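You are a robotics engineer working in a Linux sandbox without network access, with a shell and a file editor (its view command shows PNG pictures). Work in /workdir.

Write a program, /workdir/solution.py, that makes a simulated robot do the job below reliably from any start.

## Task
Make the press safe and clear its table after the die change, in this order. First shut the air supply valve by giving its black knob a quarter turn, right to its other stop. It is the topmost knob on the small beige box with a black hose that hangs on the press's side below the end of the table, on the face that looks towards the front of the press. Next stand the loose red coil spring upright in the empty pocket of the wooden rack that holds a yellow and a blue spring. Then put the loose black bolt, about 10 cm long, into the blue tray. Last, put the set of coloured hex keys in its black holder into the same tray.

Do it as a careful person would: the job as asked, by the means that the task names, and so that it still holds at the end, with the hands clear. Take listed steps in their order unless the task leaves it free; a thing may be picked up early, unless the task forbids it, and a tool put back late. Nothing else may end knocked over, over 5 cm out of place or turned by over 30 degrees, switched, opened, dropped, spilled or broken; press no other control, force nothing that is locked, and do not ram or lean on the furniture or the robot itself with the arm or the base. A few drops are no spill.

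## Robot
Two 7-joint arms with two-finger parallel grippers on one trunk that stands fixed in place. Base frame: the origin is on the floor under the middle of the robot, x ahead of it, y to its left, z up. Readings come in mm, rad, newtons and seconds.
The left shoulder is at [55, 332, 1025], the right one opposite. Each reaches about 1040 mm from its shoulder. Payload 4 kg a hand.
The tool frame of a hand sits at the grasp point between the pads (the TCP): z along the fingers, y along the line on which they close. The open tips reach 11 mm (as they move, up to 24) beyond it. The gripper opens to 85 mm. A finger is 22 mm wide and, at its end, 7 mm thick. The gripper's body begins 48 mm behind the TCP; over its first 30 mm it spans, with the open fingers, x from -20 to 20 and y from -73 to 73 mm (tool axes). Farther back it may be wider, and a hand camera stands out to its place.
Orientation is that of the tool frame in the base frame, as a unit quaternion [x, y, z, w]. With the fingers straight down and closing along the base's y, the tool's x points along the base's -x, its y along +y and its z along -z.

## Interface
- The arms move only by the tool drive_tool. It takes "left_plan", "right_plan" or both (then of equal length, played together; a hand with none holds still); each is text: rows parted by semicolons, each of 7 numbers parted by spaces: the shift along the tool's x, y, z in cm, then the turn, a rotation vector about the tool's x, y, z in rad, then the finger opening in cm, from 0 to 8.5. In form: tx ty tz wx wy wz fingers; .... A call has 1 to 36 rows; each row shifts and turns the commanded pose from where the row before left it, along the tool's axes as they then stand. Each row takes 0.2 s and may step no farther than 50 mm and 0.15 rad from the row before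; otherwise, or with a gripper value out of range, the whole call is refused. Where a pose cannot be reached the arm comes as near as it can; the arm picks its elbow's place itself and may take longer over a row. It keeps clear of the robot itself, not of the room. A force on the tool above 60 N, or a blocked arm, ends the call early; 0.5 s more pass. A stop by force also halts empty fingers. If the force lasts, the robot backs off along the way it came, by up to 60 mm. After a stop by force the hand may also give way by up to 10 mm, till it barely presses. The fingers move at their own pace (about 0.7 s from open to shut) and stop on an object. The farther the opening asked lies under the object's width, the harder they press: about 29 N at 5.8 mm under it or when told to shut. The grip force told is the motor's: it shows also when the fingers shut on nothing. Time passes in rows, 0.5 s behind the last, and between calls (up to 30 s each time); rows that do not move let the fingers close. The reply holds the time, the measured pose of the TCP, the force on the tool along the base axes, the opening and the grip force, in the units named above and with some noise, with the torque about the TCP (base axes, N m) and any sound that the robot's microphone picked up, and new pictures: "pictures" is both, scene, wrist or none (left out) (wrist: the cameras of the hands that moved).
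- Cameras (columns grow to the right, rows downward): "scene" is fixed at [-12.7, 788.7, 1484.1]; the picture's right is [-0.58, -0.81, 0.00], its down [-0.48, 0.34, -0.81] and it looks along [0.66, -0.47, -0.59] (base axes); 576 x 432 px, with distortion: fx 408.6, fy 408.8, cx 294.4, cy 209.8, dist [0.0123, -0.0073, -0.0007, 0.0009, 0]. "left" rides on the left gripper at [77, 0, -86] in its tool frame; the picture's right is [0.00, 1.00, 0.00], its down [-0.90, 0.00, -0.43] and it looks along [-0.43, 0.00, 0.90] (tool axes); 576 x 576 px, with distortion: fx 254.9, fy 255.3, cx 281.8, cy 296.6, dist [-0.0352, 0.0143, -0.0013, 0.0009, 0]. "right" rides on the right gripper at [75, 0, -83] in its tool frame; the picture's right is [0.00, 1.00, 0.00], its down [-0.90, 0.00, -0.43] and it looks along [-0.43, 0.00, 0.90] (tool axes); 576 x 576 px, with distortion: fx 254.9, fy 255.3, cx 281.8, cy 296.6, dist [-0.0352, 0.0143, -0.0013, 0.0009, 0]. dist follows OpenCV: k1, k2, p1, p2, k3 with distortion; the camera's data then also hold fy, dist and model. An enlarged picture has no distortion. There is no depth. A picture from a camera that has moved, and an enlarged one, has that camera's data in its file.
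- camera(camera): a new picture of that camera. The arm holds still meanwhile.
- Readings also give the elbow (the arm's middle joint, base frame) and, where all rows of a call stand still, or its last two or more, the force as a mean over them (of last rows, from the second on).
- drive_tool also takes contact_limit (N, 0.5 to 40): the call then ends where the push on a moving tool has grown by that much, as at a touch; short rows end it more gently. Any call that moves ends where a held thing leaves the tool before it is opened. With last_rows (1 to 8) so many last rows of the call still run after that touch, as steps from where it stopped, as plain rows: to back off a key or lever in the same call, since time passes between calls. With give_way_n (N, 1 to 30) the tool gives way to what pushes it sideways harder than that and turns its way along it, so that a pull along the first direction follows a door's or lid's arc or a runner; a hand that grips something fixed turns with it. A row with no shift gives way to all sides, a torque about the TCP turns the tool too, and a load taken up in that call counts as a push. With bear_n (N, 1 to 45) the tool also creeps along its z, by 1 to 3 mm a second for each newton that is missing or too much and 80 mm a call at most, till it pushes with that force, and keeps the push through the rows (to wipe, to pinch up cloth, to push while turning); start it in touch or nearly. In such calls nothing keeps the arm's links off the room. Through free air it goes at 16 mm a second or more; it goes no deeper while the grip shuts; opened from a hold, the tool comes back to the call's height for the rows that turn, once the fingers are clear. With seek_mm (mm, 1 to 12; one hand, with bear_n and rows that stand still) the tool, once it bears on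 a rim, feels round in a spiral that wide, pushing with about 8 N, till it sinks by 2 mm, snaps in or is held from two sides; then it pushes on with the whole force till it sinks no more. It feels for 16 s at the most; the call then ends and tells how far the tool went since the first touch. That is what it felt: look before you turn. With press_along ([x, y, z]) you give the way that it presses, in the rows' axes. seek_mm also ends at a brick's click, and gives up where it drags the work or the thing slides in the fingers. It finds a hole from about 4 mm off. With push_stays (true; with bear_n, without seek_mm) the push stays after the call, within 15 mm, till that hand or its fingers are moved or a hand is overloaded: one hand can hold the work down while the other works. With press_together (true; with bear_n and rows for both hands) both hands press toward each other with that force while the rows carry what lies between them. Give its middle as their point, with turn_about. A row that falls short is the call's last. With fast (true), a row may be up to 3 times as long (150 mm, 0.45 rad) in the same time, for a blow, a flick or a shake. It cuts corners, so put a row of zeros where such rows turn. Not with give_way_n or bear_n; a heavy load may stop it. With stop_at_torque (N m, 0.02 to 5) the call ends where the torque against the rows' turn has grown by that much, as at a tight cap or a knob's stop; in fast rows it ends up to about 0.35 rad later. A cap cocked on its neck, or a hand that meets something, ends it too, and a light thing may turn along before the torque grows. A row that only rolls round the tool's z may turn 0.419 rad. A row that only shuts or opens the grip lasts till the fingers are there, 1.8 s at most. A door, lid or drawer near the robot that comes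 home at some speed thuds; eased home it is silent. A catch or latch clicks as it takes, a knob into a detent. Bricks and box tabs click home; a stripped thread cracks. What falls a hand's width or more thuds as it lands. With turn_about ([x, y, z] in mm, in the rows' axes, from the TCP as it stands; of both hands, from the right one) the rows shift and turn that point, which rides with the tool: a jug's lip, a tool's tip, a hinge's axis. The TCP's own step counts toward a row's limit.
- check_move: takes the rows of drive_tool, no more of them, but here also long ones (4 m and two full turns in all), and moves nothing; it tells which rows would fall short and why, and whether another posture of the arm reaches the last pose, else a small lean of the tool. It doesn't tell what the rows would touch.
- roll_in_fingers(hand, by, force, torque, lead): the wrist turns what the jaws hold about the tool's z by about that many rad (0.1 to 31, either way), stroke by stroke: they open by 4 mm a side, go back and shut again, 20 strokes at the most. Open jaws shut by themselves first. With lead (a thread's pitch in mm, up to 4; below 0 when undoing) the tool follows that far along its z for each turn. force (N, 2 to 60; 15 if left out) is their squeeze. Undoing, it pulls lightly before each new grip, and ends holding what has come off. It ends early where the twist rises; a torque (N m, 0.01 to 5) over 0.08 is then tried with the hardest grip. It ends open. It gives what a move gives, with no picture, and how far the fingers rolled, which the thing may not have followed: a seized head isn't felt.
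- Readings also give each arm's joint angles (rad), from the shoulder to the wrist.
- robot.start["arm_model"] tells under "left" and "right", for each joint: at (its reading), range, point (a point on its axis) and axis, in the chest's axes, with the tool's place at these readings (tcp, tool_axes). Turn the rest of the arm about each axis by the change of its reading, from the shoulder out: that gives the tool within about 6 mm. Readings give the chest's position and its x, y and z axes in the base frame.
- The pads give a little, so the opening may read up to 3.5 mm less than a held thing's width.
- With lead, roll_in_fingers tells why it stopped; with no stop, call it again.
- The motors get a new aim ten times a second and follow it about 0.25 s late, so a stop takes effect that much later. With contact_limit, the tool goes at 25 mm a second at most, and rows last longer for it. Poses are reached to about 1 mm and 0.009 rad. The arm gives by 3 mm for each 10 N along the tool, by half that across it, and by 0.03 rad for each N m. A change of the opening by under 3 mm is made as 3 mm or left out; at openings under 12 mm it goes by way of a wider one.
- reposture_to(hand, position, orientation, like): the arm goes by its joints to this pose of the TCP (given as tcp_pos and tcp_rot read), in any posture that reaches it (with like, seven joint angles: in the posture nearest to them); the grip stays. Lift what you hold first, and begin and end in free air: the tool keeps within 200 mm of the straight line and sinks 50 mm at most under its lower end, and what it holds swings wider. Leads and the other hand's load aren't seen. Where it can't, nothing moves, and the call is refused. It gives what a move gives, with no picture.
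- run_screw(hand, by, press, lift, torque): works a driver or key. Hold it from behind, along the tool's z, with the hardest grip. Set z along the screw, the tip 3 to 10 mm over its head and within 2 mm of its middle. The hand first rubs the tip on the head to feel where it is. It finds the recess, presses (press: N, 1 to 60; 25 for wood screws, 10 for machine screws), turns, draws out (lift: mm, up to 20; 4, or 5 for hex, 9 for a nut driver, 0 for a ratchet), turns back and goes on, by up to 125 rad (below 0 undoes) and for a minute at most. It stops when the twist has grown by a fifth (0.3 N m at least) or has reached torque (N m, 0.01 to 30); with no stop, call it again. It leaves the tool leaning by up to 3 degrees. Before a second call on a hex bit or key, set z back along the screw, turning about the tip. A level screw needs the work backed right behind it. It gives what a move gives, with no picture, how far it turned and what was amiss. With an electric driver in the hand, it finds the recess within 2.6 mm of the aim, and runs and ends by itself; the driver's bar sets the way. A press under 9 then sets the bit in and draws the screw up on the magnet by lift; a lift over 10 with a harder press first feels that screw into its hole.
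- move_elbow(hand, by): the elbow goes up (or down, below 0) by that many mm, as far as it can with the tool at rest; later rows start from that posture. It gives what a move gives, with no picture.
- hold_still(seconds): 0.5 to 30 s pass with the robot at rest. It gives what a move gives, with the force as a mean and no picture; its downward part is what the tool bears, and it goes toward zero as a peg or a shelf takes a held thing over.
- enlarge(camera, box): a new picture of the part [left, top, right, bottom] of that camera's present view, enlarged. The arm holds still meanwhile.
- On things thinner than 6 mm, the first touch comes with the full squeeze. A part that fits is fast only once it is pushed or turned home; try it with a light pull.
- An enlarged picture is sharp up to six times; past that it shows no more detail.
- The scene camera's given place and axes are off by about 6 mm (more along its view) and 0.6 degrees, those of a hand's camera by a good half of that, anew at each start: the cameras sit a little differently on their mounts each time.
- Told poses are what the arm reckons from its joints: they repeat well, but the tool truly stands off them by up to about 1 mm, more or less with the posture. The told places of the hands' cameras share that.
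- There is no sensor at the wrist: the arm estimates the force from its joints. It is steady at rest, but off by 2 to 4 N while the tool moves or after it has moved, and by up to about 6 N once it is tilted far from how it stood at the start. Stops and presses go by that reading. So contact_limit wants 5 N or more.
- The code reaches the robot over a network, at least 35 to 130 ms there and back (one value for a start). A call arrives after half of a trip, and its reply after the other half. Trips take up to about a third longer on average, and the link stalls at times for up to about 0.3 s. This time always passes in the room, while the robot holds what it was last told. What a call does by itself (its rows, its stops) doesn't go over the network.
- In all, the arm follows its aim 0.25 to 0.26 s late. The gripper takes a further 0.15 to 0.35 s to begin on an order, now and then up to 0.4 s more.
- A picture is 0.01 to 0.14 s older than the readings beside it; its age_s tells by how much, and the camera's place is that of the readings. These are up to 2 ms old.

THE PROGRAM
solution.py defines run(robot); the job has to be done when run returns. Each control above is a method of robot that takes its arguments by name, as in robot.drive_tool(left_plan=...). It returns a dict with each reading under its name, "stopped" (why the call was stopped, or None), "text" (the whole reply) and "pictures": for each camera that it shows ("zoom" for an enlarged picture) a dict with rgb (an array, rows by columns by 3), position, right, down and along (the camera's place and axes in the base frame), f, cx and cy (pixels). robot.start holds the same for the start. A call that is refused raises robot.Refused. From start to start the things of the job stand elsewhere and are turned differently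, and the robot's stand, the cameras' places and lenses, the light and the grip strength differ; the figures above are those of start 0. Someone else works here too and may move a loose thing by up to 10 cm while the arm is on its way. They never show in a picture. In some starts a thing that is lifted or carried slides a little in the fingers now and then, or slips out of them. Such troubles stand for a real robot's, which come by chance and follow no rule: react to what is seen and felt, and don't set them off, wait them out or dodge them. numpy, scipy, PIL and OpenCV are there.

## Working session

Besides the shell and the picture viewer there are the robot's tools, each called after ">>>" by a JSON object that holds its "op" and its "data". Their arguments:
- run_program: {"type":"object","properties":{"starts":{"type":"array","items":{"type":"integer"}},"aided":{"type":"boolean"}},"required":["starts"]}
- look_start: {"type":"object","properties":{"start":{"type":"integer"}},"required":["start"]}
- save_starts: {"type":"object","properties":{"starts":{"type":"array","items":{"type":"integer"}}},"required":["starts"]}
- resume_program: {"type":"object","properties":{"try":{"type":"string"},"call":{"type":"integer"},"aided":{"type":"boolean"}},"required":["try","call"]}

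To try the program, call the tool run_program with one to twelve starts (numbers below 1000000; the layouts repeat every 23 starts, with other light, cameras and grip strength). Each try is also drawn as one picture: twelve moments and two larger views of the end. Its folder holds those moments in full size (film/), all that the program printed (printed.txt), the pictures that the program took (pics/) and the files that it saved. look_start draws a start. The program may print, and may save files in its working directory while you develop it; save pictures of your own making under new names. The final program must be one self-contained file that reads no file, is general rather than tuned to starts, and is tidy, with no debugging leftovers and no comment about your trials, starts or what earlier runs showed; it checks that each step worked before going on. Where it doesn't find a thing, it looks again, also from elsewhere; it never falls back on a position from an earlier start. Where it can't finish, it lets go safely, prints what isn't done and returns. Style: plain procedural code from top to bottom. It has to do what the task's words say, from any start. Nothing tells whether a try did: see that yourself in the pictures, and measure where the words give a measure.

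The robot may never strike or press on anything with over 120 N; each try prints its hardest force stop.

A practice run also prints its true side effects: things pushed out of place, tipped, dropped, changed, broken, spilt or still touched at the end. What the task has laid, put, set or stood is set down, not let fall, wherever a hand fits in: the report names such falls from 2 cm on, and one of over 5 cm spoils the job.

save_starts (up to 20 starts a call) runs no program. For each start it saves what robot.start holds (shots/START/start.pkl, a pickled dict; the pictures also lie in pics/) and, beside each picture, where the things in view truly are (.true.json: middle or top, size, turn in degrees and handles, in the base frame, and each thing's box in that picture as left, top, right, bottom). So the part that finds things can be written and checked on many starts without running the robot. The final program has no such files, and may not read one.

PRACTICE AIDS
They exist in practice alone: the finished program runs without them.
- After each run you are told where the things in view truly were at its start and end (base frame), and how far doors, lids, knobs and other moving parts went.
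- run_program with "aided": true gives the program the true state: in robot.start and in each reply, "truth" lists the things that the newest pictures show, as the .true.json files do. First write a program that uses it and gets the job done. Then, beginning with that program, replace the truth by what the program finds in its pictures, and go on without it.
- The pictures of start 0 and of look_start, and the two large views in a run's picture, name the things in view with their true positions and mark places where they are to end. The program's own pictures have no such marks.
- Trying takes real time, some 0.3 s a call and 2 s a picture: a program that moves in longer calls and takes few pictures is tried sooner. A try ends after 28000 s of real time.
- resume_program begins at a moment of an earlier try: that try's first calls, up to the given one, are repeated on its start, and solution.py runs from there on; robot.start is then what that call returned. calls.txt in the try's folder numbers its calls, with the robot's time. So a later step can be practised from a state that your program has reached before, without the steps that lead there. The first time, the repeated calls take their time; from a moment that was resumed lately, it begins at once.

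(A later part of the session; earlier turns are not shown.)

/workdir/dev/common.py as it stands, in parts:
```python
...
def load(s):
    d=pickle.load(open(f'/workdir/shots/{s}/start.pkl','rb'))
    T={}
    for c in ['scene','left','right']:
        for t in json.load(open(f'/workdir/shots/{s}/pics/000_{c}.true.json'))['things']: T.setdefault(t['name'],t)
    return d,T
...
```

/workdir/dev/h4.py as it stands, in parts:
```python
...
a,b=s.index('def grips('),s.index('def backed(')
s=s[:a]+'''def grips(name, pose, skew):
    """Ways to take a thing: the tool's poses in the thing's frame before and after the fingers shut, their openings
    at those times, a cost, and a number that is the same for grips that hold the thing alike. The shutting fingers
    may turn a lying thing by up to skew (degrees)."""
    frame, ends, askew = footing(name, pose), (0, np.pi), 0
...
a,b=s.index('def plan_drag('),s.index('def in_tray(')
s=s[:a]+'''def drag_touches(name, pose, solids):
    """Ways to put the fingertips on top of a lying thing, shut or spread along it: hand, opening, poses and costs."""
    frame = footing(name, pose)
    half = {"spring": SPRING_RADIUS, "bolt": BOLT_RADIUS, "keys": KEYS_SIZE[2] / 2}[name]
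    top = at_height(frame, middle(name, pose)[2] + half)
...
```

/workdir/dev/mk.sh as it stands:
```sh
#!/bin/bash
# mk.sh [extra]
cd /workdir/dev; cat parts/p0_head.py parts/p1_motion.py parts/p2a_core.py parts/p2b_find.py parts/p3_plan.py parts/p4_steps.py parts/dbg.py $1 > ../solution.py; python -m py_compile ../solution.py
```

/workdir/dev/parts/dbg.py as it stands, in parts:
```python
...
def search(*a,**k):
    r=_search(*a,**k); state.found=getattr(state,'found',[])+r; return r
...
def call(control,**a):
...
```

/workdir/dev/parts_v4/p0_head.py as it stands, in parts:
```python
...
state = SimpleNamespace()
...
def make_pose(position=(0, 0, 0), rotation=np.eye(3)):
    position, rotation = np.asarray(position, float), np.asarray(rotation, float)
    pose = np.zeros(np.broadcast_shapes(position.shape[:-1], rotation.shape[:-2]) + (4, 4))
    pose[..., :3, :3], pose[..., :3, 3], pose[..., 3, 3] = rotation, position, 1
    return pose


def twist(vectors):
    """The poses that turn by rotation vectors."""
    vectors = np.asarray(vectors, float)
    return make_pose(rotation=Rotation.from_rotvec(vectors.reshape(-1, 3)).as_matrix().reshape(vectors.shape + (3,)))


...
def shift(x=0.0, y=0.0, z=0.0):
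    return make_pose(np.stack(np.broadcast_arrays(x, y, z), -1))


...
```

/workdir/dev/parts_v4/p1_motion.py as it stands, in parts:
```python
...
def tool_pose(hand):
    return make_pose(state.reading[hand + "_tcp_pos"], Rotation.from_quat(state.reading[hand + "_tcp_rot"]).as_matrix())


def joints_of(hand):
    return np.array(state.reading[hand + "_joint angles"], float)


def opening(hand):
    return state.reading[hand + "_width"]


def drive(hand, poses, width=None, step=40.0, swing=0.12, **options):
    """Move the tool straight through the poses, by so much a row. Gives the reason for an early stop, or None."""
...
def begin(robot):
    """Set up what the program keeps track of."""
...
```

>>> {"op": "run_program", "data": {"starts": [1024,1025,1026,1027,1028,1029,1030,1031,1032,1033,1034,1035], "aided": true}}

```text
start 1024: the program ran to its end; ended at 236 s after 111 calls; force stops 0; side effects: none; picture: runs/035_start1024/film.png
truly, at the start (base frame, mm): air supply valve middle [504.0, 311.0, 533.0], turned to 45.0 degrees (shut -45.0, open 45.0); die spring middle [754.0, 231.0, 945.0], turned -136.0 degrees; free spring pocket top [831.0, 180.0, 911.0], turned 135.0 degrees; short slot bolt middle [574.0, 363.0, 950.0], turned -124.0 degrees; parts tray middle [765.0, 673.0, 937.0], turned -14.0 degrees; hex key set middle [815.0, 324.0, 914.0], turned -173.0 degrees
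truly, at the end (base frame, mm): air supply valve middle [504.0, 311.0, 533.0], turned to -45.0 degrees (shut -45.0, open 45.0); die spring middle [831.0, 180.0, 957.0], turned -116.0 degrees; free spring pocket top [831.0, 180.0, 911.0], turned 135.0 degrees; short slot bolt middle [758.0, 738.0, 954.0], turned -105.0 degrees; parts tray middle [765.0, 673.0, 937.0], turned -14.0 degrees; hex key set middle [761.0, 659.0, 918.0], turned -165.0 degrees
truly, parts that move: air supply valve turns from -45 (shut) to 45 (open) degrees: 45 at the start, -45 to 45 on the way, -45 at the end
move-spring/l/c2/t30 move-bolt/l/c5/t30 move-keys/l/c5/t25 move-keys/l/c5/t25

start 1025: the program ran to its end; ended at 408 s after 179 calls; force stops 0; side effects: none; picture: runs/035_start1025/film.png
truly, at the start (base frame, mm): air supply valve middle [626.0, -87.0, 533.0], turned to 45.0 degrees (shut -45.0, open 45.0); die spring middle [773.0, -325.0, 945.0], turned 114.0 degrees; free spring pocket top [765.0, -410.0, 911.0], turned 90.0 degrees; short slot bolt middle [739.0, -105.0, 950.0], turned 110.0 degrees; parts tray middle [1019.0, -10.0, 937.0], turned 74.0 degrees; hex key set middle [985.0, -260.0, 914.0], turned -165.0 degrees
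truly, at the end (base frame, mm): air supply valve middle [626.0, -87.0, 533.0], turned to -45.0 degrees (shut -45.0, open 45.0); die spring middle [765.0, -410.0, 957.0], turned 108.0 degrees; free spring pocket top [765.0, -410.0, 911.0], turned 90.0 degrees; short slot bolt middle [964.0, -20.0, 954.0], turned 98.0 degrees; parts tray middle [1025.0, -13.0, 937.0], turned 75.0 degrees; hex key set middle [1057.0, -10.0, 918.0], turned -156.0 degrees
truly, parts that move: air supply valve turns from -45 (shut) to 45 (open) degrees: 45 at the start, -45 to 45 on the way, -45 at the end
move-spring/r/c2/t30 move-bolt/r/c6/t55 move-keys/r/c4/t50 move-tray/l/c4/t60 move-keys/r/c5/t30 move-tray/l/c4/t60

start 1026: the program ran to its end; ended at 570 s after 234 calls; force stops 0; side effects: none; picture: runs/035_start1026/film.png
truly, at the start (base frame, mm): air supply valve middle [626.0, -137.0, 533.0], turned to 45.0 degrees (shut -45.0, open 45.0); die spring middle [907.0, -317.0, 945.0], turned 18.0 degrees; free spring pocket top [764.0, -460.0, 911.0], turned 90.0 degrees; short slot bolt middle [769.0, -21.0, 950.0], turned -78.0 degrees; parts tray middle [999.0, -48.0, 937.0], turned 9.0 degrees; hex key set middle [1033.0, -410.0, 914.0], turned -157.0 degrees
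truly, at the end (base frame, mm): air supply valve middle [626.0, -137.0, 533.0], turned to -45.0 degrees (shut -45.0, open 45.0); die spring middle [767.0, -463.0, 957.0], turned 13.0 degrees; free spring pocket top [764.0, -460.0, 911.0], turned 90.0 degrees; short slot bolt middle [985.0, -114.0, 954.0], turned -90.0 degrees; parts tray middle [997.0, -48.0, 937.0], turned 9.0 degrees; hex key set middle [1001.0, -17.0, 918.0], turned -171.0 degrees
truly, parts that move: air supply valve turns from -45 (shut) to 45 (open) degrees: 45 at the start, -45 to 45 on the way, -45 at the end
move-spring/r/c2/t40 move-bolt/r/c5/t60 drag-keys/r/c5/t64 move-keys/r/c4/t45 move-keys/r/c4/t45 move-tray/r/c4/t55 move-keys/r/c9/t45 move-keys/r/c9/t45 move-keys/r/c9/t45 move-tray/r/c4/t55

start 1027: the program ran to its end; ended at 363 s after 166 calls; force stops 0; side effects: none; picture: runs/035_start1027/film.png
truly, at the start (base frame, mm): air supply valve middle [626.0, -86.0, 533.0], turned to 45.0 degrees (shut -45.0, open 45.0); die spring middle [727.0, -317.0, 945.0], turned 88.0 degrees; free spring pocket top [765.0, -410.0, 911.0], turned 90.0 degrees; short slot bolt middle [801.0, -27.0, 950.0], turned 152.0 degrees; parts tray middle [939.0, -39.0, 937.0], turned 179.0 degrees; hex key set middle [821.0, -243.0, 914.0], turned -85.0 degrees
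truly, at the end (base frame, mm): air supply valve middle [626.0, -86.0, 533.0], turned to -45.0 degrees (shut -45.0, open 45.0); die spring middle [763.0, -411.0, 957.0], turned 84.0 degrees; free spring pocket top [765.0, -410.0, 911.0], turned 90.0 degrees; short slot bolt middle [920.0, -102.0, 954.0], turned 170.0 degrees; parts tray middle [940.0, -39.0, 937.0], turned 180.0 degrees; hex key set middle [940.0, -8.0, 918.0], turned 10.0 degrees
truly, parts that move: air supply valve turns from -45 (shut) to 45 (open) degrees: 45 at the start, -45 to 45 on the way, -45 at the end
move-spring/r/c2/t30 move-bolt/r/c5/t50 move-keys/r/c6/t45 move-tray/r/c3/t45 move-keys/r/c5/t30 move-tray/r/c3/t45

start 1028: the program ran to its end; ended at 489 s after 212 calls; force stops 0; side effects: none; picture: runs/035_start1028/film.png
truly, at the start (base frame, mm): air supply valve middle [626.0, -137.0, 533.0], turned to 45.0 degrees (shut -45.0, open 45.0); die spring middle [726.0, -361.0, 945.0], turned 120.0 degrees; free spring pocket top [764.0, -460.0, 911.0], turned 90.0 degrees; short slot bolt middle [789.0, -148.0, 950.0], turned -38.0 degrees; parts tray middle [1004.0, -53.0, 937.0], turned -48.0 degrees; hex key set middle [1054.0, -427.0, 914.0], turned -36.0 degrees
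truly, at the end (base frame, mm): air supply valve middle [626.0, -137.0, 533.0], turned to -45.0 degrees (shut -45.0, open 45.0); die spring middle [763.0, -460.0, 957.0], turned 117.0 degrees; free spring pocket top [764.0, -460.0, 911.0], turned 90.0 degrees; short slot bolt middle [947.0, -76.0, 954.0], turned -33.0 degrees; parts tray middle [1005.0, -54.0, 937.0], turned -48.0 degrees; hex key set middle [1031.0, -48.0, 918.0], turned -7.0 degrees
truly, parts that move: air supply valve turns from -45 (shut) to 45 (open) degrees: 45 at the start, -45 to 45 on the way, -45 at the end
move-spring/r/c2/t30 move-bolt/r/c5/t50 move-bolt/r/c5/t50 move-keys/r/c7/t60 move-tray/r/c4/t55 move-keys/r/c8/t35 move-tray/r/c4/t50 move-tray/r/c4/t50

start 1029: the program ran to its end; ended at 325 s after 155 calls; force stops 0; side effects: none; picture: runs/035_start1029/film.png
truly, at the start (base frame, mm): air supply valve middle [626.0, -37.0, 533.0], turned to 45.0 degrees (shut -45.0, open 45.0); die spring middle [887.0, -279.0, 945.0], turned 133.0 degrees; free spring pocket top [765.0, -360.0, 911.0], turned 90.0 degrees; short slot bolt middle [705.0, 38.0, 950.0], turned 116.0 degrees; parts tray middle [910.0, 33.0, 937.0], turned -81.0 degrees; hex key set middle [743.0, -242.0, 914.0], turned -116.0 degrees
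truly, at the end (base frame, mm): air supply valve middle [626.0, -37.0, 533.0], turned to -45.0 degrees (shut -45.0, open 45.0); die spring middle [769.0, -361.0, 957.0], turned 153.0 degrees; free spring pocket top [765.0, -360.0, 911.0], turned 90.0 degrees; short slot bolt middle [857.0, -2.0, 954.0], turned 99.0 degrees; parts tray middle [911.0, 32.0, 937.0], turned -81.0 degrees; hex key set middle [939.0, 49.0, 918.0], turned -131.0 degrees
truly, parts that move: air supply valve turns from -45 (shut) to 45 (open) degrees: 45 at the start, -45 to 45 on the way, -45 at the end
move-spring/r/c2/t45 move-bolt/r/c5/t40 move-tray/l/c3/t45 move-keys/r/c6/t30 move-tray/l/c3/t45

start 1030: the program ran to its end; ended at 235 s after 109 calls; force stops 0; side effects: none; picture: runs/035_start1030/film.png
truly, at the start (base frame, mm): air supply valve middle [504.0, 311.0, 533.0], turned to 45.0 degrees (shut -45.0, open 45.0); die spring middle [691.0, 316.0, 945.0], turned -122.0 degrees; free spring pocket top [831.0, 180.0, 911.0], turned 135.0 degrees; short slot bolt middle [690.0, 529.0, 950.0], turned 75.0 degrees; parts tray middle [793.0, 699.0, 937.0], turned -7.0 degrees; hex key set middle [754.0, 388.0, 914.0], turned 88.0 degrees
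truly, at the end (base frame, mm): air supply valve middle [504.0, 311.0, 533.0], turned to -45.0 degrees (shut -45.0, open 45.0); die spring middle [832.0, 180.0, 957.0], turned -109.0 degrees; free spring pocket top [831.0, 180.0, 911.0], turned 135.0 degrees; short slot bolt middle [779.0, 762.0, 954.0], turned 84.0 degrees; parts tray middle [793.0, 699.0, 937.0], turned -7.0 degrees; hex key set middle [794.0, 685.0, 918.0], turned 13.0 degrees
truly, parts that move: air supply valve turns from -45 (shut) to 45 (open) degrees: 45 at the start, -45 to 45 on the way, -45 at the end; right run button slides from 0 (shut) to 6 (open) mm: -0 at the start, -0 to -0 on the way, -0 at the end
move-spring/l/c2/t30 move-bolt/l/c5/t40 move-keys/l/c6/t30

start 1031: the program ran to its end; ended at 227 s after 108 calls; force stops 0; side effects: none; picture: runs/035_start1031/film.png
truly, at the start (base frame, mm): air supply valve middle [504.0, 311.0, 533.0], turned to 45.0 degrees (shut -45.0, open 45.0); die spring middle [649.0, 290.0, 945.0], turned 128.0 degrees; free spring pocket top [831.0, 180.0, 911.0], turned 135.0 degrees; short slot bolt middle [695.0, 493.0, 950.0], turned 99.0 degrees; parts tray middle [770.0, 667.0, 937.0], turned 54.0 degrees; hex key set middle [914.0, 422.0, 914.0], turned 177.0 degrees
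truly, at the end (base frame, mm): air supply valve middle [504.0, 311.0, 533.0], turned to -45.0 degrees (shut -45.0, open 45.0); die spring middle [832.0, 181.0, 957.0], turned 142.0 degrees; free spring pocket top [831.0, 180.0, 911.0], turned 135.0 degrees; short slot bolt middle [736.0, 723.0, 954.0], turned 141.0 degrees; parts tray middle [770.0, 667.0, 937.0], turned 54.0 degrees; hex key set middle [785.0, 660.0, 918.0], turned -126.0 degrees
truly, parts that move: air supply valve turns from -45 (shut) to 45 (open) degrees: 45 at the start, -45 to 45 on the way, -45 at the end; right run button slides from 0 (shut) to 6 (open) mm: -0 at the start, -0 to -0 on the way, -0 at the end
move-spring/l/c2/t30 move-bolt/l/c5/t30 move-keys/l/c5/t35

start 1032: the program ran to its end; ended at 431 s after 190 calls; force stops 0; side effects: none; picture: runs/035_start1032/film.png
truly, at the start (base frame, mm): air supply valve middle [576.0, -137.0, 533.0], turned to 45.0 degrees (shut -45.0, open 45.0); die spring middle [666.0, -344.0, 945.0], turned 65.0 degrees; free spring pocket top [714.0, -460.0, 911.0], turned 90.0 degrees; short slot bolt middle [721.0, -185.0, 950.0], turned 148.0 degrees; parts tray middle [1008.0, -53.0, 937.0], turned 98.0 degrees; hex key set middle [913.0, -278.0, 914.0], turned -52.0 degrees
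truly, at the end (base frame, mm): air supply valve middle [576.0, -137.0, 533.0], turned to -45.0 degrees (shut -45.0, open 45.0); die spring middle [715.0, -461.0, 957.0], turned 57.0 degrees; free spring pocket top [714.0, -460.0, 911.0], turned 90.0 degrees; short slot bolt middle [958.0, -90.0, 954.0], turned 146.0 degrees; parts tray middle [1013.0, -57.0, 937.0], turned 98.0 degrees; hex key set middle [1044.0, -67.0, 918.0], turned -21.0 degrees
truly, parts that move: air supply valve turns from -45 (shut) to 45 (open) degrees: 45 at the start, -45 to 45 on the way, -45 at the end
move-spring/r/c2/t30 move-bolt/r/c6/t55 SLIP move-bolt/r/c6/t50 move-keys/r/c5/t60 move-tray/r/c4/t60 move-keys/r/c6/t40 move-tray/r/c4/t60

start 1033: the program ran to its end; ended at 266 s after 144 calls; force stops 0; side effects: none; picture: runs/035_start1033/film.png
truly, at the start (base frame, mm): air supply valve middle [469.0, 347.0, 533.0], turned to 45.0 degrees (shut -45.0, open 45.0); die spring middle [654.0, 333.0, 945.0], turned 135.0 degrees; free spring pocket top [795.0, 216.0, 911.0], turned 135.0 degrees; short slot bolt middle [595.0, 436.0, 950.0], turned -164.0 degrees; parts tray middle [715.0, 739.0, 937.0], turned 115.0 degrees; hex key set middle [745.0, 408.0, 914.0], turned 7.0 degrees
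truly, at the end (base frame, mm): air supply valve middle [469.0, 347.0, 533.0], turned to -45.0 degrees (shut -45.0, open 45.0); die spring middle [795.0, 216.0, 957.0], turned 160.0 degrees; free spring pocket top [795.0, 216.0, 911.0], turned 135.0 degrees; short slot bolt middle [678.0, 695.0, 954.0], turned -154.0 degrees; parts tray middle [718.0, 741.0, 937.0], turned 115.0 degrees; hex key set middle [741.0, 766.0, 918.0], turned 66.0 degrees; main switch middle [822.0, -239.0, 1442.0], turned to 45.0 degrees (shut -45.0, open 45.0)
truly, parts that move: air supply valve turns from -45 (shut) to 45 (open) degrees: 45 at the start, -45 to 45 on the way, -45 at the end; main switch turns from -45 (shut) to 45 (open) degrees: 45 at the start, 45 to 45 on the way, 45 at the end
move-spring/l/c2/t30 move-bolt/l/c5/t30 move-tray/l/c3/t25 move-keys/l/c5/t25 move-tray/l/c3/t25

start 1034: the program ran to its end; ended at 411 s after 181 calls; force stops 0; side effects: none; picture: runs/035_start1034/film.png
truly, at the start (base frame, mm): air supply valve middle [576.0, -137.0, 533.0], turned to 45.0 degrees (shut -45.0, open 45.0); die spring middle [855.0, -364.0, 945.0], turned 161.0 degrees; free spring pocket top [714.0, -460.0, 911.0], turned 90.0 degrees; short slot bolt middle [723.0, -102.0, 950.0], turned 170.0 degrees; parts tray middle [903.0, -43.0, 937.0], turned 11.0 degrees; hex key set middle [943.0, -428.0, 914.0], turned 49.0 degrees
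truly, at the end (base frame, mm): air supply valve middle [576.0, -137.0, 533.0], turned to -45.0 degrees (shut -45.0, open 45.0); die spring middle [715.0, -459.0, 957.0], turned 168.0 degrees; free spring pocket top [714.0, -460.0, 911.0], turned 90.0 degrees; short slot bolt middle [868.0, 9.0, 954.0], turned -165.0 degrees; parts tray middle [903.0, -45.0, 937.0], turned 11.0 degrees; hex key set middle [910.0, -75.0, 918.0], turned 11.0 degrees
truly, parts that move: air supply valve turns from -45 (shut) to 45 (open) degrees: 45 at the start, -45 to 45 on the way, -45 at the end
move-spring/r/c2/t30 move-bolt/r/c5/t45 drag-keys/r/c5/t40 move-keys/r/c5/t50 SLIP move-tray/r/c3/t45 move-keys/r/c5/t35 move-tray/r/c3/t40

start 1035: the program ran to its end; ended at 373 s after 164 calls; force stops 0; side effects: none; picture: runs/035_start1035/film.png
truly, at the start (base frame, mm): air supply valve middle [504.0, 311.0, 533.0], turned to 45.0 degrees (shut -45.0, open 45.0); die spring middle [848.0, 349.0, 945.0], turned -134.0 degrees; free spring pocket top [831.0, 180.0, 911.0], turned 135.0 degrees; short slot bolt middle [493.0, 515.0, 950.0], turned 121.0 degrees; parts tray middle [706.0, 621.0, 937.0], turned -116.0 degrees; hex key set middle [938.0, 487.0, 914.0], turned 27.0 degrees
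truly, at the end (base frame, mm): air supply valve middle [504.0, 311.0, 533.0], turned to -45.0 degrees (shut -45.0, open 45.0); die spring middle [830.0, 180.0, 957.0], turned -112.0 degrees; free spring pocket top [831.0, 180.0, 911.0], turned 135.0 degrees; short slot bolt middle [772.0, 614.0, 954.0], turned 155.0 degrees; parts tray middle [706.0, 621.0, 937.0], turned -116.0 degrees; hex key set middle [680.0, 634.0, 918.0], turned 24.0 degrees
truly, parts that move: air supply valve turns from -45 (shut) to 45 (open) degrees: 45 at the start, -45 to 45 on the way, -45 at the end
move-spring/l/c2/t35 move-bolt/l/c5/t45 move-keys/l/c9/t65 move-keys/l/c5/t15 move-keys/l/c5/t15 move-keys/l/c5/t15 move-keys/l/c5/t15
```

```bash
cd /workdir/dev; cat > s1.py <<'EOF'
import sys,glob,re
n=0
for d in sorted(sum([glob.glob(f'/workdir/runs/{p}_start*/debug.txt') for p in sys.argv[1:]],[])):
    L=open(d).read().split('\n')
    for i,l in enumerate(L):
        if l.startswith('PLAN move-tray'):
            blk=[]
            for m in L[i+1:]:
                if m.startswith('PLAN') or 'picture stock' in m: break
                blk.append(m)
            k=[j for j,m in enumerate(blk) if 'tray back 50' in m]
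            if not k: continue
            dr=[m for m in blk[k[0]:] if ' drive ' in m]
            if len(dr)<5: continue
            n+=1
            P=[list(map(float,re.search(r'drive \w \[(.*?)\]',m)[1].split())) for m in dr[:5]]
            F=[re.search(r'F(\[.*?\])',m)[1] for m in dr[:5]]
            left=[m for m in blk if 'locate tray' in m][-1]
            mv=re.search(r'moved (\d+)',left)
            if 'stopped' in dr[3] or (mv and int(mv[1])>15):
                print(d.split('/')[-2],l[5:].split(' from')[0],dr[3].split()[0],'from',P[2],'to',P[3],F[3],'then',F[4],'row',re.findall(r'row (\d+)',dr[3]),'off',mv and mv[1])
print(n)
EOF
python s1.py 027 029 031 033 034 035
```

```text
027_start105 move-tray/l/c4/t60 [123] from [1004.2, 76.7, 976.2] to [932.4, 63.7, 988.7] [3.5, 2.2, -4.0] then [5.3, 2.0, -0.7] row ['11'] off 9
027_start108 move-tray/r/c4/t50 [159] from [709.9, -94.7, 976.9] to [826.1, -59.7, 977.3] [-1.7, 0.2, -5.5] then [-2.9, -1.4, -4.8] row ['17'] off 3
031_start243 move-tray/l/c4/t60 [182] from [997.9, 78.7, 977.5] to [896.6, 84.2, 995.6] [5.3, 0.2, -4.4] then [8.1, 1.8, 6.9] row ['15'] off 44
031_start243 move-tray/l/c3/t50 [205] from [931.9, 83.6, 979.7] to [910.3, 82.6, 987.7] [4.5, 0.8, -5.4] then [5.4, 2.0, -4.1] row ['5'] off 11
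031_start491 move-tray/r/c4/t60 [143] from [993.7, -39.3, 977.2] to [922.4, -45.1, 989.2] [5.7, 0.5, -6.1] then [7.3, -1.5, -2.5] row ['11'] off 10
033_start1003 move-tray/r/c4/t55 [202] from [781.4, -167.7, 977.2] to [911.7, -162.9, 980.0] [0.9, -1.3, -7.7] then [1.3, -2.0, -5.6] row ['18'] off 2
033_start1005 move-tray/r/c5/t55 [164] from [702.7, -41.2, 975.8] to [821.8, -35.4, 976.2] [-2.2, -0.9, -2.3] then [-1.0, -1.8, -5.7] row ['17'] off 4
033_start1011 move-tray/r/c3/t45 [137] from [917.9, -153.0, 979.7] to [854.3, -156.6, 986.2] [0.2, 2.7, -2.0] then [1.3, 2.3, 1.4] row ['10'] off 4
034_start1020 move-tray/r/c4/t60 [146] from [991.9, -40.0, 976.5] to [832.5, -38.6, 1007.0] [0.7, 1.7, 1.7] then [-3.9, -5.4, 21.5] row ['23'] off 110
034_start1023 move-tray/l/c3/t50 [194] from [790.0, 85.3, 979.9] to [843.4, 87.6, 983.9] [0.1, 3.5, 1.7] then [-5.3, 3.1, 8.0] row ['8'] off 10
035_start1028 move-tray/r/c4/t50 [187] from [705.3, -40.0, 976.8] to [826.8, -36.1, 977.4] [-0.6, 3.2, -5.7] then [-1.3, 3.2, -6.6] row ['17'] off 3
035_start1034 move-tray/r/c3/t45 [135] from [915.9, -155.1, 980.2] to [866.6, -154.3, 983.4] [4.2, 1.0, -0.1] then [5.5, -1.5, 4.1] row ['8'] off 28
122
```

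```bash
cd /workdir/dev; cat > exp1.py <<'EOF'

def run(robot):
    begin(robot); h='right'; state.width[h]=0
    p0=tool_pose(h); print(p0[:3,3], joints_of(h))
    for k in range(1,8):
        r=drive(h,[shift(-30*k)@p0],step=8,contact_limit=9)
        p=tool_pose(h); rr=call('camera',camera='scene')
        t=[t for t in rr['truth'] if t['name']=='parts tray'][0]
        print(k,p[:3,3],np.degrees(Rotation.from_matrix(p[:3,:3]@p0[:3,:3].T).as_rotvec()),state.reading[h+'_wrist_force'],joints_of(h),t['centre'],t['yaw'],t.get('tilt'),(r or '')[:20])
        if r: break
EOF
./mk.sh exp1.py
```

```text
(no output)
```

>>> {"op": "resume_program", "data": {"try": "034_start1020", "call": 145, "aided": true}}

```text
start 1020: the program ran to its end; ended at 330 s after 14 calls; force stops 0; side effects: nut tray was pushed out of place; nut tray is still touched; picture: runs/036_start1020/film.png
truly, at the start (base frame, mm): air supply valve middle [626.0, -36.0, 533.0], turned to 45.0 degrees (shut -45.0, open 45.0); die spring middle [790.0, -248.0, 945.0], turned -91.0 degrees; free spring pocket top [765.0, -360.0, 911.0], turned 90.0 degrees; short slot bolt middle [734.0, -12.0, 950.0], turned 54.0 degrees; parts tray middle [1015.0, 49.0, 937.0], turned 103.0 degrees; hex key set middle [965.0, -285.0, 914.0], turned -104.0 degrees
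truly, at the end (base frame, mm): air supply valve middle [626.0, -36.0, 533.0], turned to -45.0 degrees (shut -45.0, open 45.0); die spring middle [764.0, -360.0, 957.0], turned -108.0 degrees; free spring pocket top [765.0, -360.0, 911.0], turned 90.0 degrees; short slot bolt middle [747.0, 54.0, 954.0], turned 74.0 degrees; parts tray middle [808.0, 46.0, 937.0], turned 103.0 degrees; hex key set middle [752.0, -218.0, 914.0], turned -179.0 degrees; small step block middle [1056.0, -140.0, 917.0], turned -155.0 degrees; die spring middle [823.0, -360.0, 957.0], turned 90.0 degrees; spring rack middle [823.0, -360.0, 922.0], turned -180.0 degrees; die spring middle [881.0, -360.0, 957.0], turned 90.0 degrees
truly, parts that move: air supply valve turns from -45 (shut) to 45 (open) degrees: 45 at the start, -45 to 45 on the way, -45 at the end
[992.  -40.  976.3] [ 0.33  1.26  0.04  0.35  0.1   0.53 -0.17]
1 [962.1 -39.5 978.8] [-0.51  0.1  -0.53] [1.5, -0.9, -3.6] [ 0.36  1.12  0.09  0.65  0.12  0.38 -0.23] [990.0, 46.0, 939.0] 103.0 1 
2 [931.6 -40.2 978.7] [0.28 0.13 0.43] [1.4, 0.0, -4.4] [ 0.38  1.02  0.09  0.87  0.12  0.25 -0.25] [958.0, 46.0, 939.0] 103.0 1 
3 [901.8 -39.4 977. ] [ 0.26  0.03 -0.24] [1.3, -1.0, -2.9] [ 0.44  0.95  0.17  1.04  0.11  0.16 -0.3 ] [929.0, 47.0, 938.0] 103.0 0 
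4 [871.6 -40.3 976.4] [ 0.27 -0.12  0.01] [2.0, -1.4, -0.1] [ 0.48  0.89  0.21  1.19  0.11  0.07 -0.32] [898.0, 46.0, 937.0] 103.0 0 
5 [841.9 -40.3 976.2] [ 0.07 -0.15 -0.1 ] [0.3, -2.2, -1.0] [ 0.55  0.83  0.27  1.32  0.09  0.01 -0.33] [869.0, 46.0, 938.0] 103.0 0 
6 [812.8 -40.1 976.3] [ 0.07 -0.15 -0.1 ] [1.9, -0.2, 1.0] [ 0.61  0.78  0.32  1.44  0.07 -0.05 -0.34] [840.0, 46.0, 937.0] 103.0 0 
7 [781.2 -40.4 976.3] [ 0.07 -0.15 -0.1 ] [1.3, -1.1, 0.2] [ 0.68  0.74  0.38  1.55  0.05 -0.1  -0.35] [808.0, 46.0, 937.0] 103.0 0
```

```bash
cd /workdir/dev; cat > exp1.py <<'EOF'

def run(robot):
    begin(robot); h='right'; state.width[h]=0
    p0=tool_pose(h); print(p0[:3,3], joints_of(h), state.reading[h+'_wrist_force'], robot.start['text'][:600])
    rr=call('camera',camera='scene')
    print([t for t in rr['truth'] if t['name']=='parts tray'][0])
EOF
./mk.sh exp1.py
```

```text
(no output)
```

>>> {"op": "resume_program", "data": {"try": "034_start1020", "call": 146, "aided": true}}

```text
start 1020: the program ran to its end; ended at 325 s after 1 calls; force stops 0; side effects: nut tray tipped; nut tray was pushed out of place; nut tray is still touched; picture: runs/037_start1020/film.png
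truly, at the start (base frame, mm): air supply valve middle [626.0, -36.0, 533.0], turned to 45.0 degrees (shut -45.0, open 45.0); die spring middle [790.0, -248.0, 945.0], turned -91.0 degrees; free spring pocket top [765.0, -360.0, 911.0], turned 90.0 degrees; short slot bolt middle [734.0, -12.0, 950.0], turned 54.0 degrees; parts tray middle [1015.0, 49.0, 937.0], turned 103.0 degrees; hex key set middle [965.0, -285.0, 914.0], turned -104.0 degrees
truly, at the end (base frame, mm): air supply valve middle [626.0, -36.0, 533.0], turned to -45.0 degrees (shut -45.0, open 45.0); die spring middle [764.0, -360.0, 957.0], turned -108.0 degrees; short slot bolt middle [828.0, 80.0, 940.0], turned 92.0 degrees; parts tray middle [896.0, 45.0, 998.0], turned 92.0 degrees; hex key set middle [752.0, -218.0, 914.0], turned -179.0 degrees; small step block middle [1056.0, -140.0, 917.0], turned -155.0 degrees; die spring middle [823.0, -360.0, 957.0], turned 90.0 degrees; die spring middle [881.0, -360.0, 957.0], turned 90.0 degrees; spring rack middle [823.0, -360.0, 922.0], turned -180.0 degrees; rear heel block middle [1145.0, -300.0, 909.0], turned -180.0 degrees
truly, parts that move: air supply valve turns from -45 (shut) to 45 (open) degrees: 45 at the start, -45 to 45 on the way, -45 at the end
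[ 832.6  -38.7 1006.9] [ 0.56  0.78  0.28  1.37  0.07 -0.04 -0.35] [0.7, 1.7, 1.7] time_s: 324.6
left_tcp_pos: [439.6, 328.5, 1272.2]
left_tcp_rot: [0.925, 0.002, 0.381, 0.001]
left_wrist_force: [-3.3, -0.2, -1.1]
left_ft_torque: [-0.35, -0.5, 0.11]
left_width: 85.3
left_gripper_force: 0.1
left_joint angles: [0.002, -0.351, 0.0, 1.691, 0.0, 1.019, -0.005]
left_elbow: [-84.9, 335.9, 1420.1]
right_tcp_pos: [832.6, -38.7, 1006.9]
right_tcp_rot: [0.86, 0.08, 0.498, -0.081]
right_wrist_force: [0.7, 1.7, 1.7]
right_ft_torque: [0.82, 0.01, -0.71]
right_width: 4.4
right_gripper_force: 22.2
right_joint angles: [0.562, 0.775, 0.276, 1.374, 0.065, -0.035, -0.354]
right_elbow: [313.0, -
{'name': 'parts tray', 'centre': [896.0, 45.0, 998.0], 'size': [160.0, 220.0, 75.0], 'yaw': 92.0, 'tilt': 51, 'foot_top_z': [886.0, 1110.0]}
```

View /workdir/runs/037_start1020/film.png

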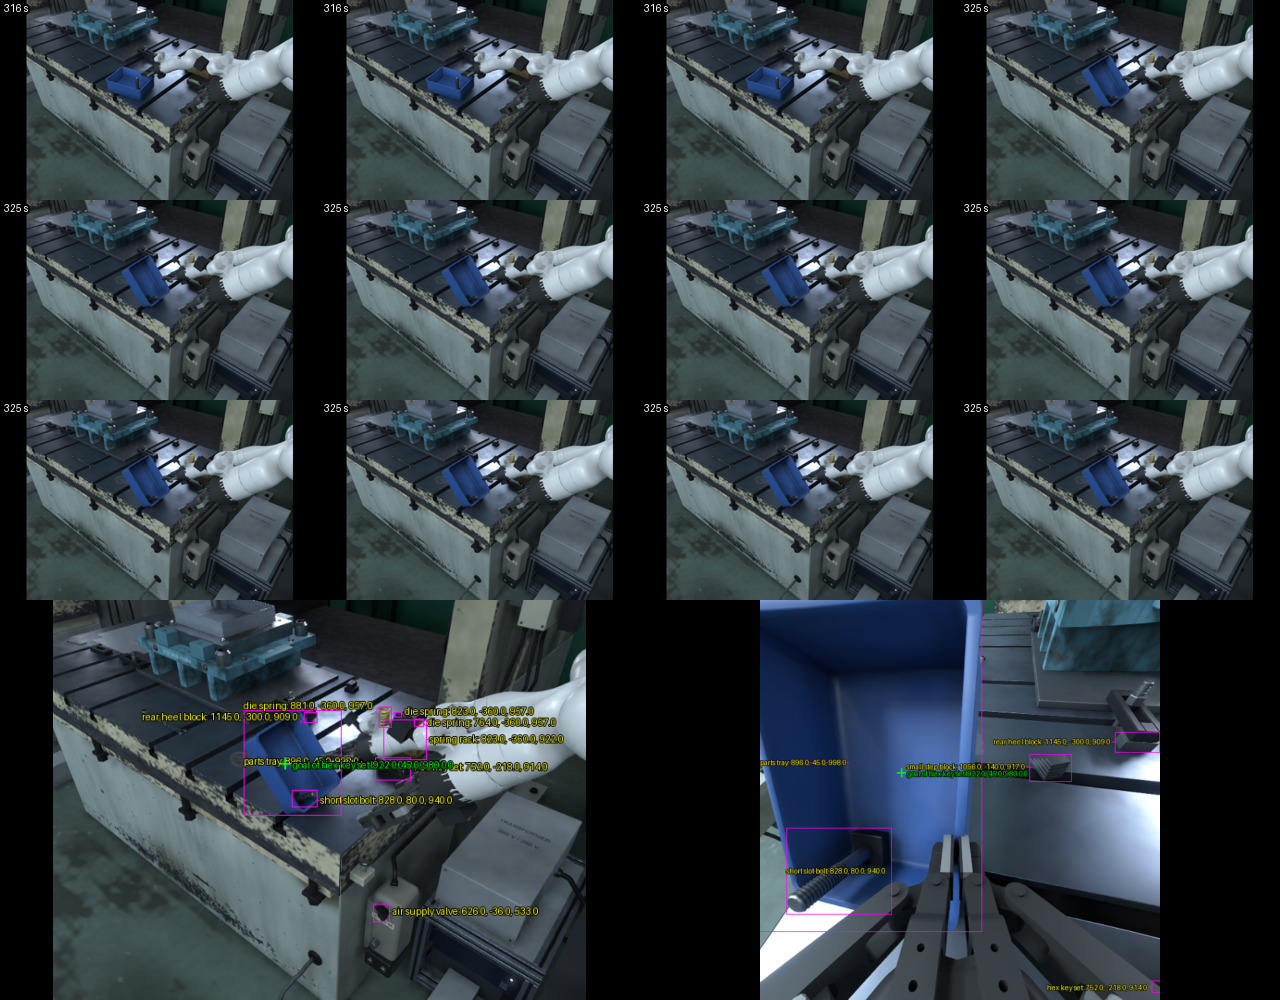

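```bash
cd /workdir/dev; cat > exp1.py <<'EOF'

def run(robot):
    begin(robot); h='right'; state.width[h]=0
    p0=tool_pose(h); print(p0[:3,3], joints_of(h))
    for d in (100,115,130,145,160):
        r=drive(h,[shift(-d)@p0],step=8,contact_limit=9)
        p=tool_pose(h); rr=call('camera',camera='scene')
        t=[t for t in rr['truth'] if t['name']=='parts tray'][0]
        print(d,p[:3,3],np.degrees(Rotation.from_matrix(p[:3,:3]@p0[:3,:3].T).as_rotvec()),state.reading[h+'_wrist_force'],state.reading[h+'_ft_torque'],t['centre'],t['yaw'],t.get('tilt'),t['foot_top_z'],(r or '')[:20])
        if r: break
EOF
./mk.sh exp1.py; python - <<'EOF'
import pickle
L=pickle.load(open('/workdir/runs/034_start1020/log.pkl','rb'))
e=[e for e in L if e['call']==142][0]
print(e['things']['tray'].round(2), e['reading']['right_tcp_rot'])
print([t for t in e['truth'] if 'tray' in t['name'] or 'bolt' in t['name']])
EOF
```

```text
[[-2.20000e-01 -9.80000e-01  0.00000e+00  1.01396e+03]
 [ 9.80000e-01 -2.20000e-01  0.00000e+00  4.68800e+01]
 [ 0.00000e+00  0.00000e+00  1.00000e+00  9.00000e+02]
 [ 0.00000e+00  0.00000e+00  0.00000e+00  1.00000e+00]] [0.862, 0.094, 0.495, -0.055]
[{'name': 'short slot bolt', 'centre': [954.0, 56.0, 954.0], 'size': [42.0, 42.0, 100.0], 'yaw': 74.0, 'tilt': 0, 'foot_top_z': [904.0, 1004.0]}, {'name': 'parts tray', 'centre': [1015.0, 49.0, 937.0], 'size': [160.0, 220.0, 75.0], 'yaw': 103.0, 'tilt': 0, 'foot_top_z': [900.0, 975.0]}]
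```

>>> {"op": "resume_program", "data": {"try": "034_start1020", "call": 145, "aided": true}}

```text
start 1020: the program ran to its end; ended at 325 s after 6 calls; force stops 0; side effects: nut tray was pushed out of place; nut tray is still touched; picture: runs/038_start1020/film.png
truly, at the start (base frame, mm): air supply valve middle [626.0, -36.0, 533.0], turned to 45.0 degrees (shut -45.0, open 45.0); die spring middle [790.0, -248.0, 945.0], turned -91.0 degrees; free spring pocket top [765.0, -360.0, 911.0], turned 90.0 degrees; short slot bolt middle [734.0, -12.0, 950.0], turned 54.0 degrees; parts tray middle [1015.0, 49.0, 937.0], turned 103.0 degrees; hex key set middle [965.0, -285.0, 914.0], turned -104.0 degrees
truly, at the end (base frame, mm): air supply valve middle [626.0, -36.0, 533.0], turned to -45.0 degrees (shut -45.0, open 45.0); short slot bolt middle [848.0, 64.0, 952.0], turned 73.0 degrees; parts tray middle [927.0, 42.0, 975.0], turned 93.0 degrees; hex key set middle [752.0, -218.0, 914.0], turned -179.0 degrees; small step block middle [1056.0, -140.0, 917.0], turned -155.0 degrees; die spring middle [881.0, -360.0, 957.0], turned 90.0 degrees; die spring middle [823.0, -360.0, 957.0], turned 90.0 degrees; spring rack middle [823.0, -360.0, 922.0], turned -180.0 degrees; rear heel block middle [1145.0, -300.0, 909.0], turned -180.0 degrees; rear die strap middle [1210.0, -300.0, 928.0], turned -180.0 degrees; clamp nut middle [1226.0, -300.0, 946.0], turned -180.0 degrees
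truly, parts that move: air supply valve turns from -45 (shut) to 45 (open) degrees: 45 at the start, -45 to 45 on the way, -45 at the end
[992.  -40.  976.3] [ 0.33  1.26  0.04  0.35  0.1   0.53 -0.17]
100 [896.8 -44.  990.6] [ 0.89 -1.06 -2.35] [7.9, -2.8, 0.5] [0.39, -0.25, -1.15] [945.0, 36.0, 952.0] 92.0 9 [896.0, 1009.0] 
115 [880.9 -41.5 988.8] [ 0.54 -1.13  0.21] [10.5, -4.1, 8.1] [0.47, -0.56, -1.21] [936.0, 39.0, 958.0] 90.0 15 [893.0, 1022.0] 
130 [869.6 -40.1 996.7] [ 1.64 -1.71 -1.19] [4.4, 0.8, -2.5] [0.53, -0.39, -1.13] [927.0, 43.0, 975.0] 93.0 28 [888.0, 1062.0] stopped in row 3 (ri
```

```bash
cd /workdir/dev; cat > exp1.py <<'EOF'

def run(robot):
    begin(robot); h='right'; state.width[h]=0
    p0=tool_pose(h)
    rear=make_pose((1120,49,900))
    def rep(lab):
        p=tool_pose(h); rr=call('camera',camera='scene')
        t=[t for t in rr['truth'] if t['name']=='parts tray'][0]; b=[t for t in rr['truth'] if 'slot bolt' in t['name']]
        print(lab,(p-p0)[:3,3],np.degrees(Rotation.from_matrix(p[:3,:3]@p0[:3,:3].T).as_rotvec()),state.reading[h+'_wrist_force'],state.reading[h+'_ft_torque'],opening(h),t['centre'],t['yaw'],t.get('tilt'),t['foot_top_z'],b and b[0]['centre'])
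    rep('0')
    for a in (0.04,0.08,0.12):
        T=rear@twist((0,a,0))@np.linalg.inv(rear)@p0
        drive(h,[T],swing=0.02); rep(f'tip {a} want {(T-p0)[2,3]:.1f}')
    for z in (10,20,30):
        drive(h,[shift(-10,0,z)@T],swing=0.02,step=5); rep(f'lift {z}')
EOF
./mk.sh exp1.py
```

```text
(no output)
```

>>> {"op": "resume_program", "data": {"try": "034_start1020", "call": 144, "aided": true}}

```text
start 1020: the program ran to its end; ended at 325 s after 13 calls; force stops 0; side effects: nut tray is still touched; picture: runs/039_start1020/film.png
truly, at the start (base frame, mm): air supply valve middle [626.0, -36.0, 533.0], turned to 45.0 degrees (shut -45.0, open 45.0); die spring middle [790.0, -248.0, 945.0], turned -91.0 degrees; free spring pocket top [765.0, -360.0, 911.0], turned 90.0 degrees; short slot bolt middle [734.0, -12.0, 950.0], turned 54.0 degrees; parts tray middle [1015.0, 49.0, 937.0], turned 103.0 degrees; hex key set middle [965.0, -285.0, 914.0], turned -104.0 degrees
truly, at the end (base frame, mm): air supply valve middle [626.0, -36.0, 533.0], turned to -45.0 degrees (shut -45.0, open 45.0); free spring pocket top [765.0, -360.0, 911.0], turned 90.0 degrees; short slot bolt middle [953.0, 55.0, 954.0], turned 73.0 degrees; parts tray middle [1014.0, 46.0, 937.0], turned 102.0 degrees; hex key set middle [752.0, -218.0, 914.0], turned -179.0 degrees; small step block middle [1056.0, -140.0, 917.0], turned -155.0 degrees; rear heel block middle [1145.0, -300.0, 909.0], turned -180.0 degrees; die spring middle [881.0, -360.0, 957.0], turned 90.0 degrees; rear die strap middle [1210.0, -300.0, 928.0], turned -180.0 degrees; clamp nut middle [1226.0, -300.0, 946.0], turned -180.0 degrees; spring rack middle [823.0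, -360.0, 922.0], turned -180.0 degrees
truly, parts that move: air supply valve turns from -45 (shut) to 45 (open) degrees: 45 at the start, -45 to 45 on the way, -45 at the end
0 [0. 0. 0.] [0. 0. 0.] [0.9, 0.1, 0.7] [0.2, -0.05, -0.14] 2.9 [1015.0, 47.0, 937.0] 103.0 0 [900.0, 975.0] [954.0, 55.0, 954.0]
tip 0.04 want 5.2 [ 3.8 -0.6  1.2] [-0.12  2.26  0.21] [0.8, -1.2, -2.5] [0.35, -0.12, -0.34] 3.1 [1019.0, 47.0, 938.0] 103.0 0 [900.0, 975.0] [958.0, 54.0, 954.0]
tip 0.08 want 10.3 [ 5.4 -1.   1.2] [-0.18  4.47 -0.33] [2.5, -2.3, -0.9] [0.23, -0.02, -0.16] 3.1 [1022.0, 46.0, 937.0] 102.0 0 [900.0, 975.0] [961.0, 55.0, 954.0]
tip 0.12 want 15.2 [ 4.  -0.4  1.6] [-0.22  4.78 -0.34] [1.7, -1.2, -2.1] [0.4, -0.51, -0.11] 3.1 [1020.0, 47.0, 938.0] 102.0 0 [900.0, 975.0] [959.0, 55.0, 954.0]
lift 10 [ 1.4 -1.   1.9] [-0.37  5.48  0.03] [1.9, -1.4, -2.0] [0.22, -0.3, -0.17] 3.1 [1017.0, 46.0, 937.0] 102.0 0 [900.0, 975.0] [956.0, 55.0, 954.0]
lift 20 [-1.3 -1.3  1.9] [-0.68  5.96  0.02] [1.7, -1.3, -1.6] [0.3, 0.12, 0.02] 3.1 [1014.0, 46.0, 937.0] 103.0 0 [900.0, 975.0] [953.0, 54.0, 954.0]
lift 30 [-1.8 -0.9  2. ] [-0.58  6.13 -0.18] [1.7, -2.5, -2.2] [0.35, -0.17, 0.02] 3.1 [1014.0, 46.0, 937.0] 102.0 0 [900.0, 975.0] [953.0, 55.0, 954.0]
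```

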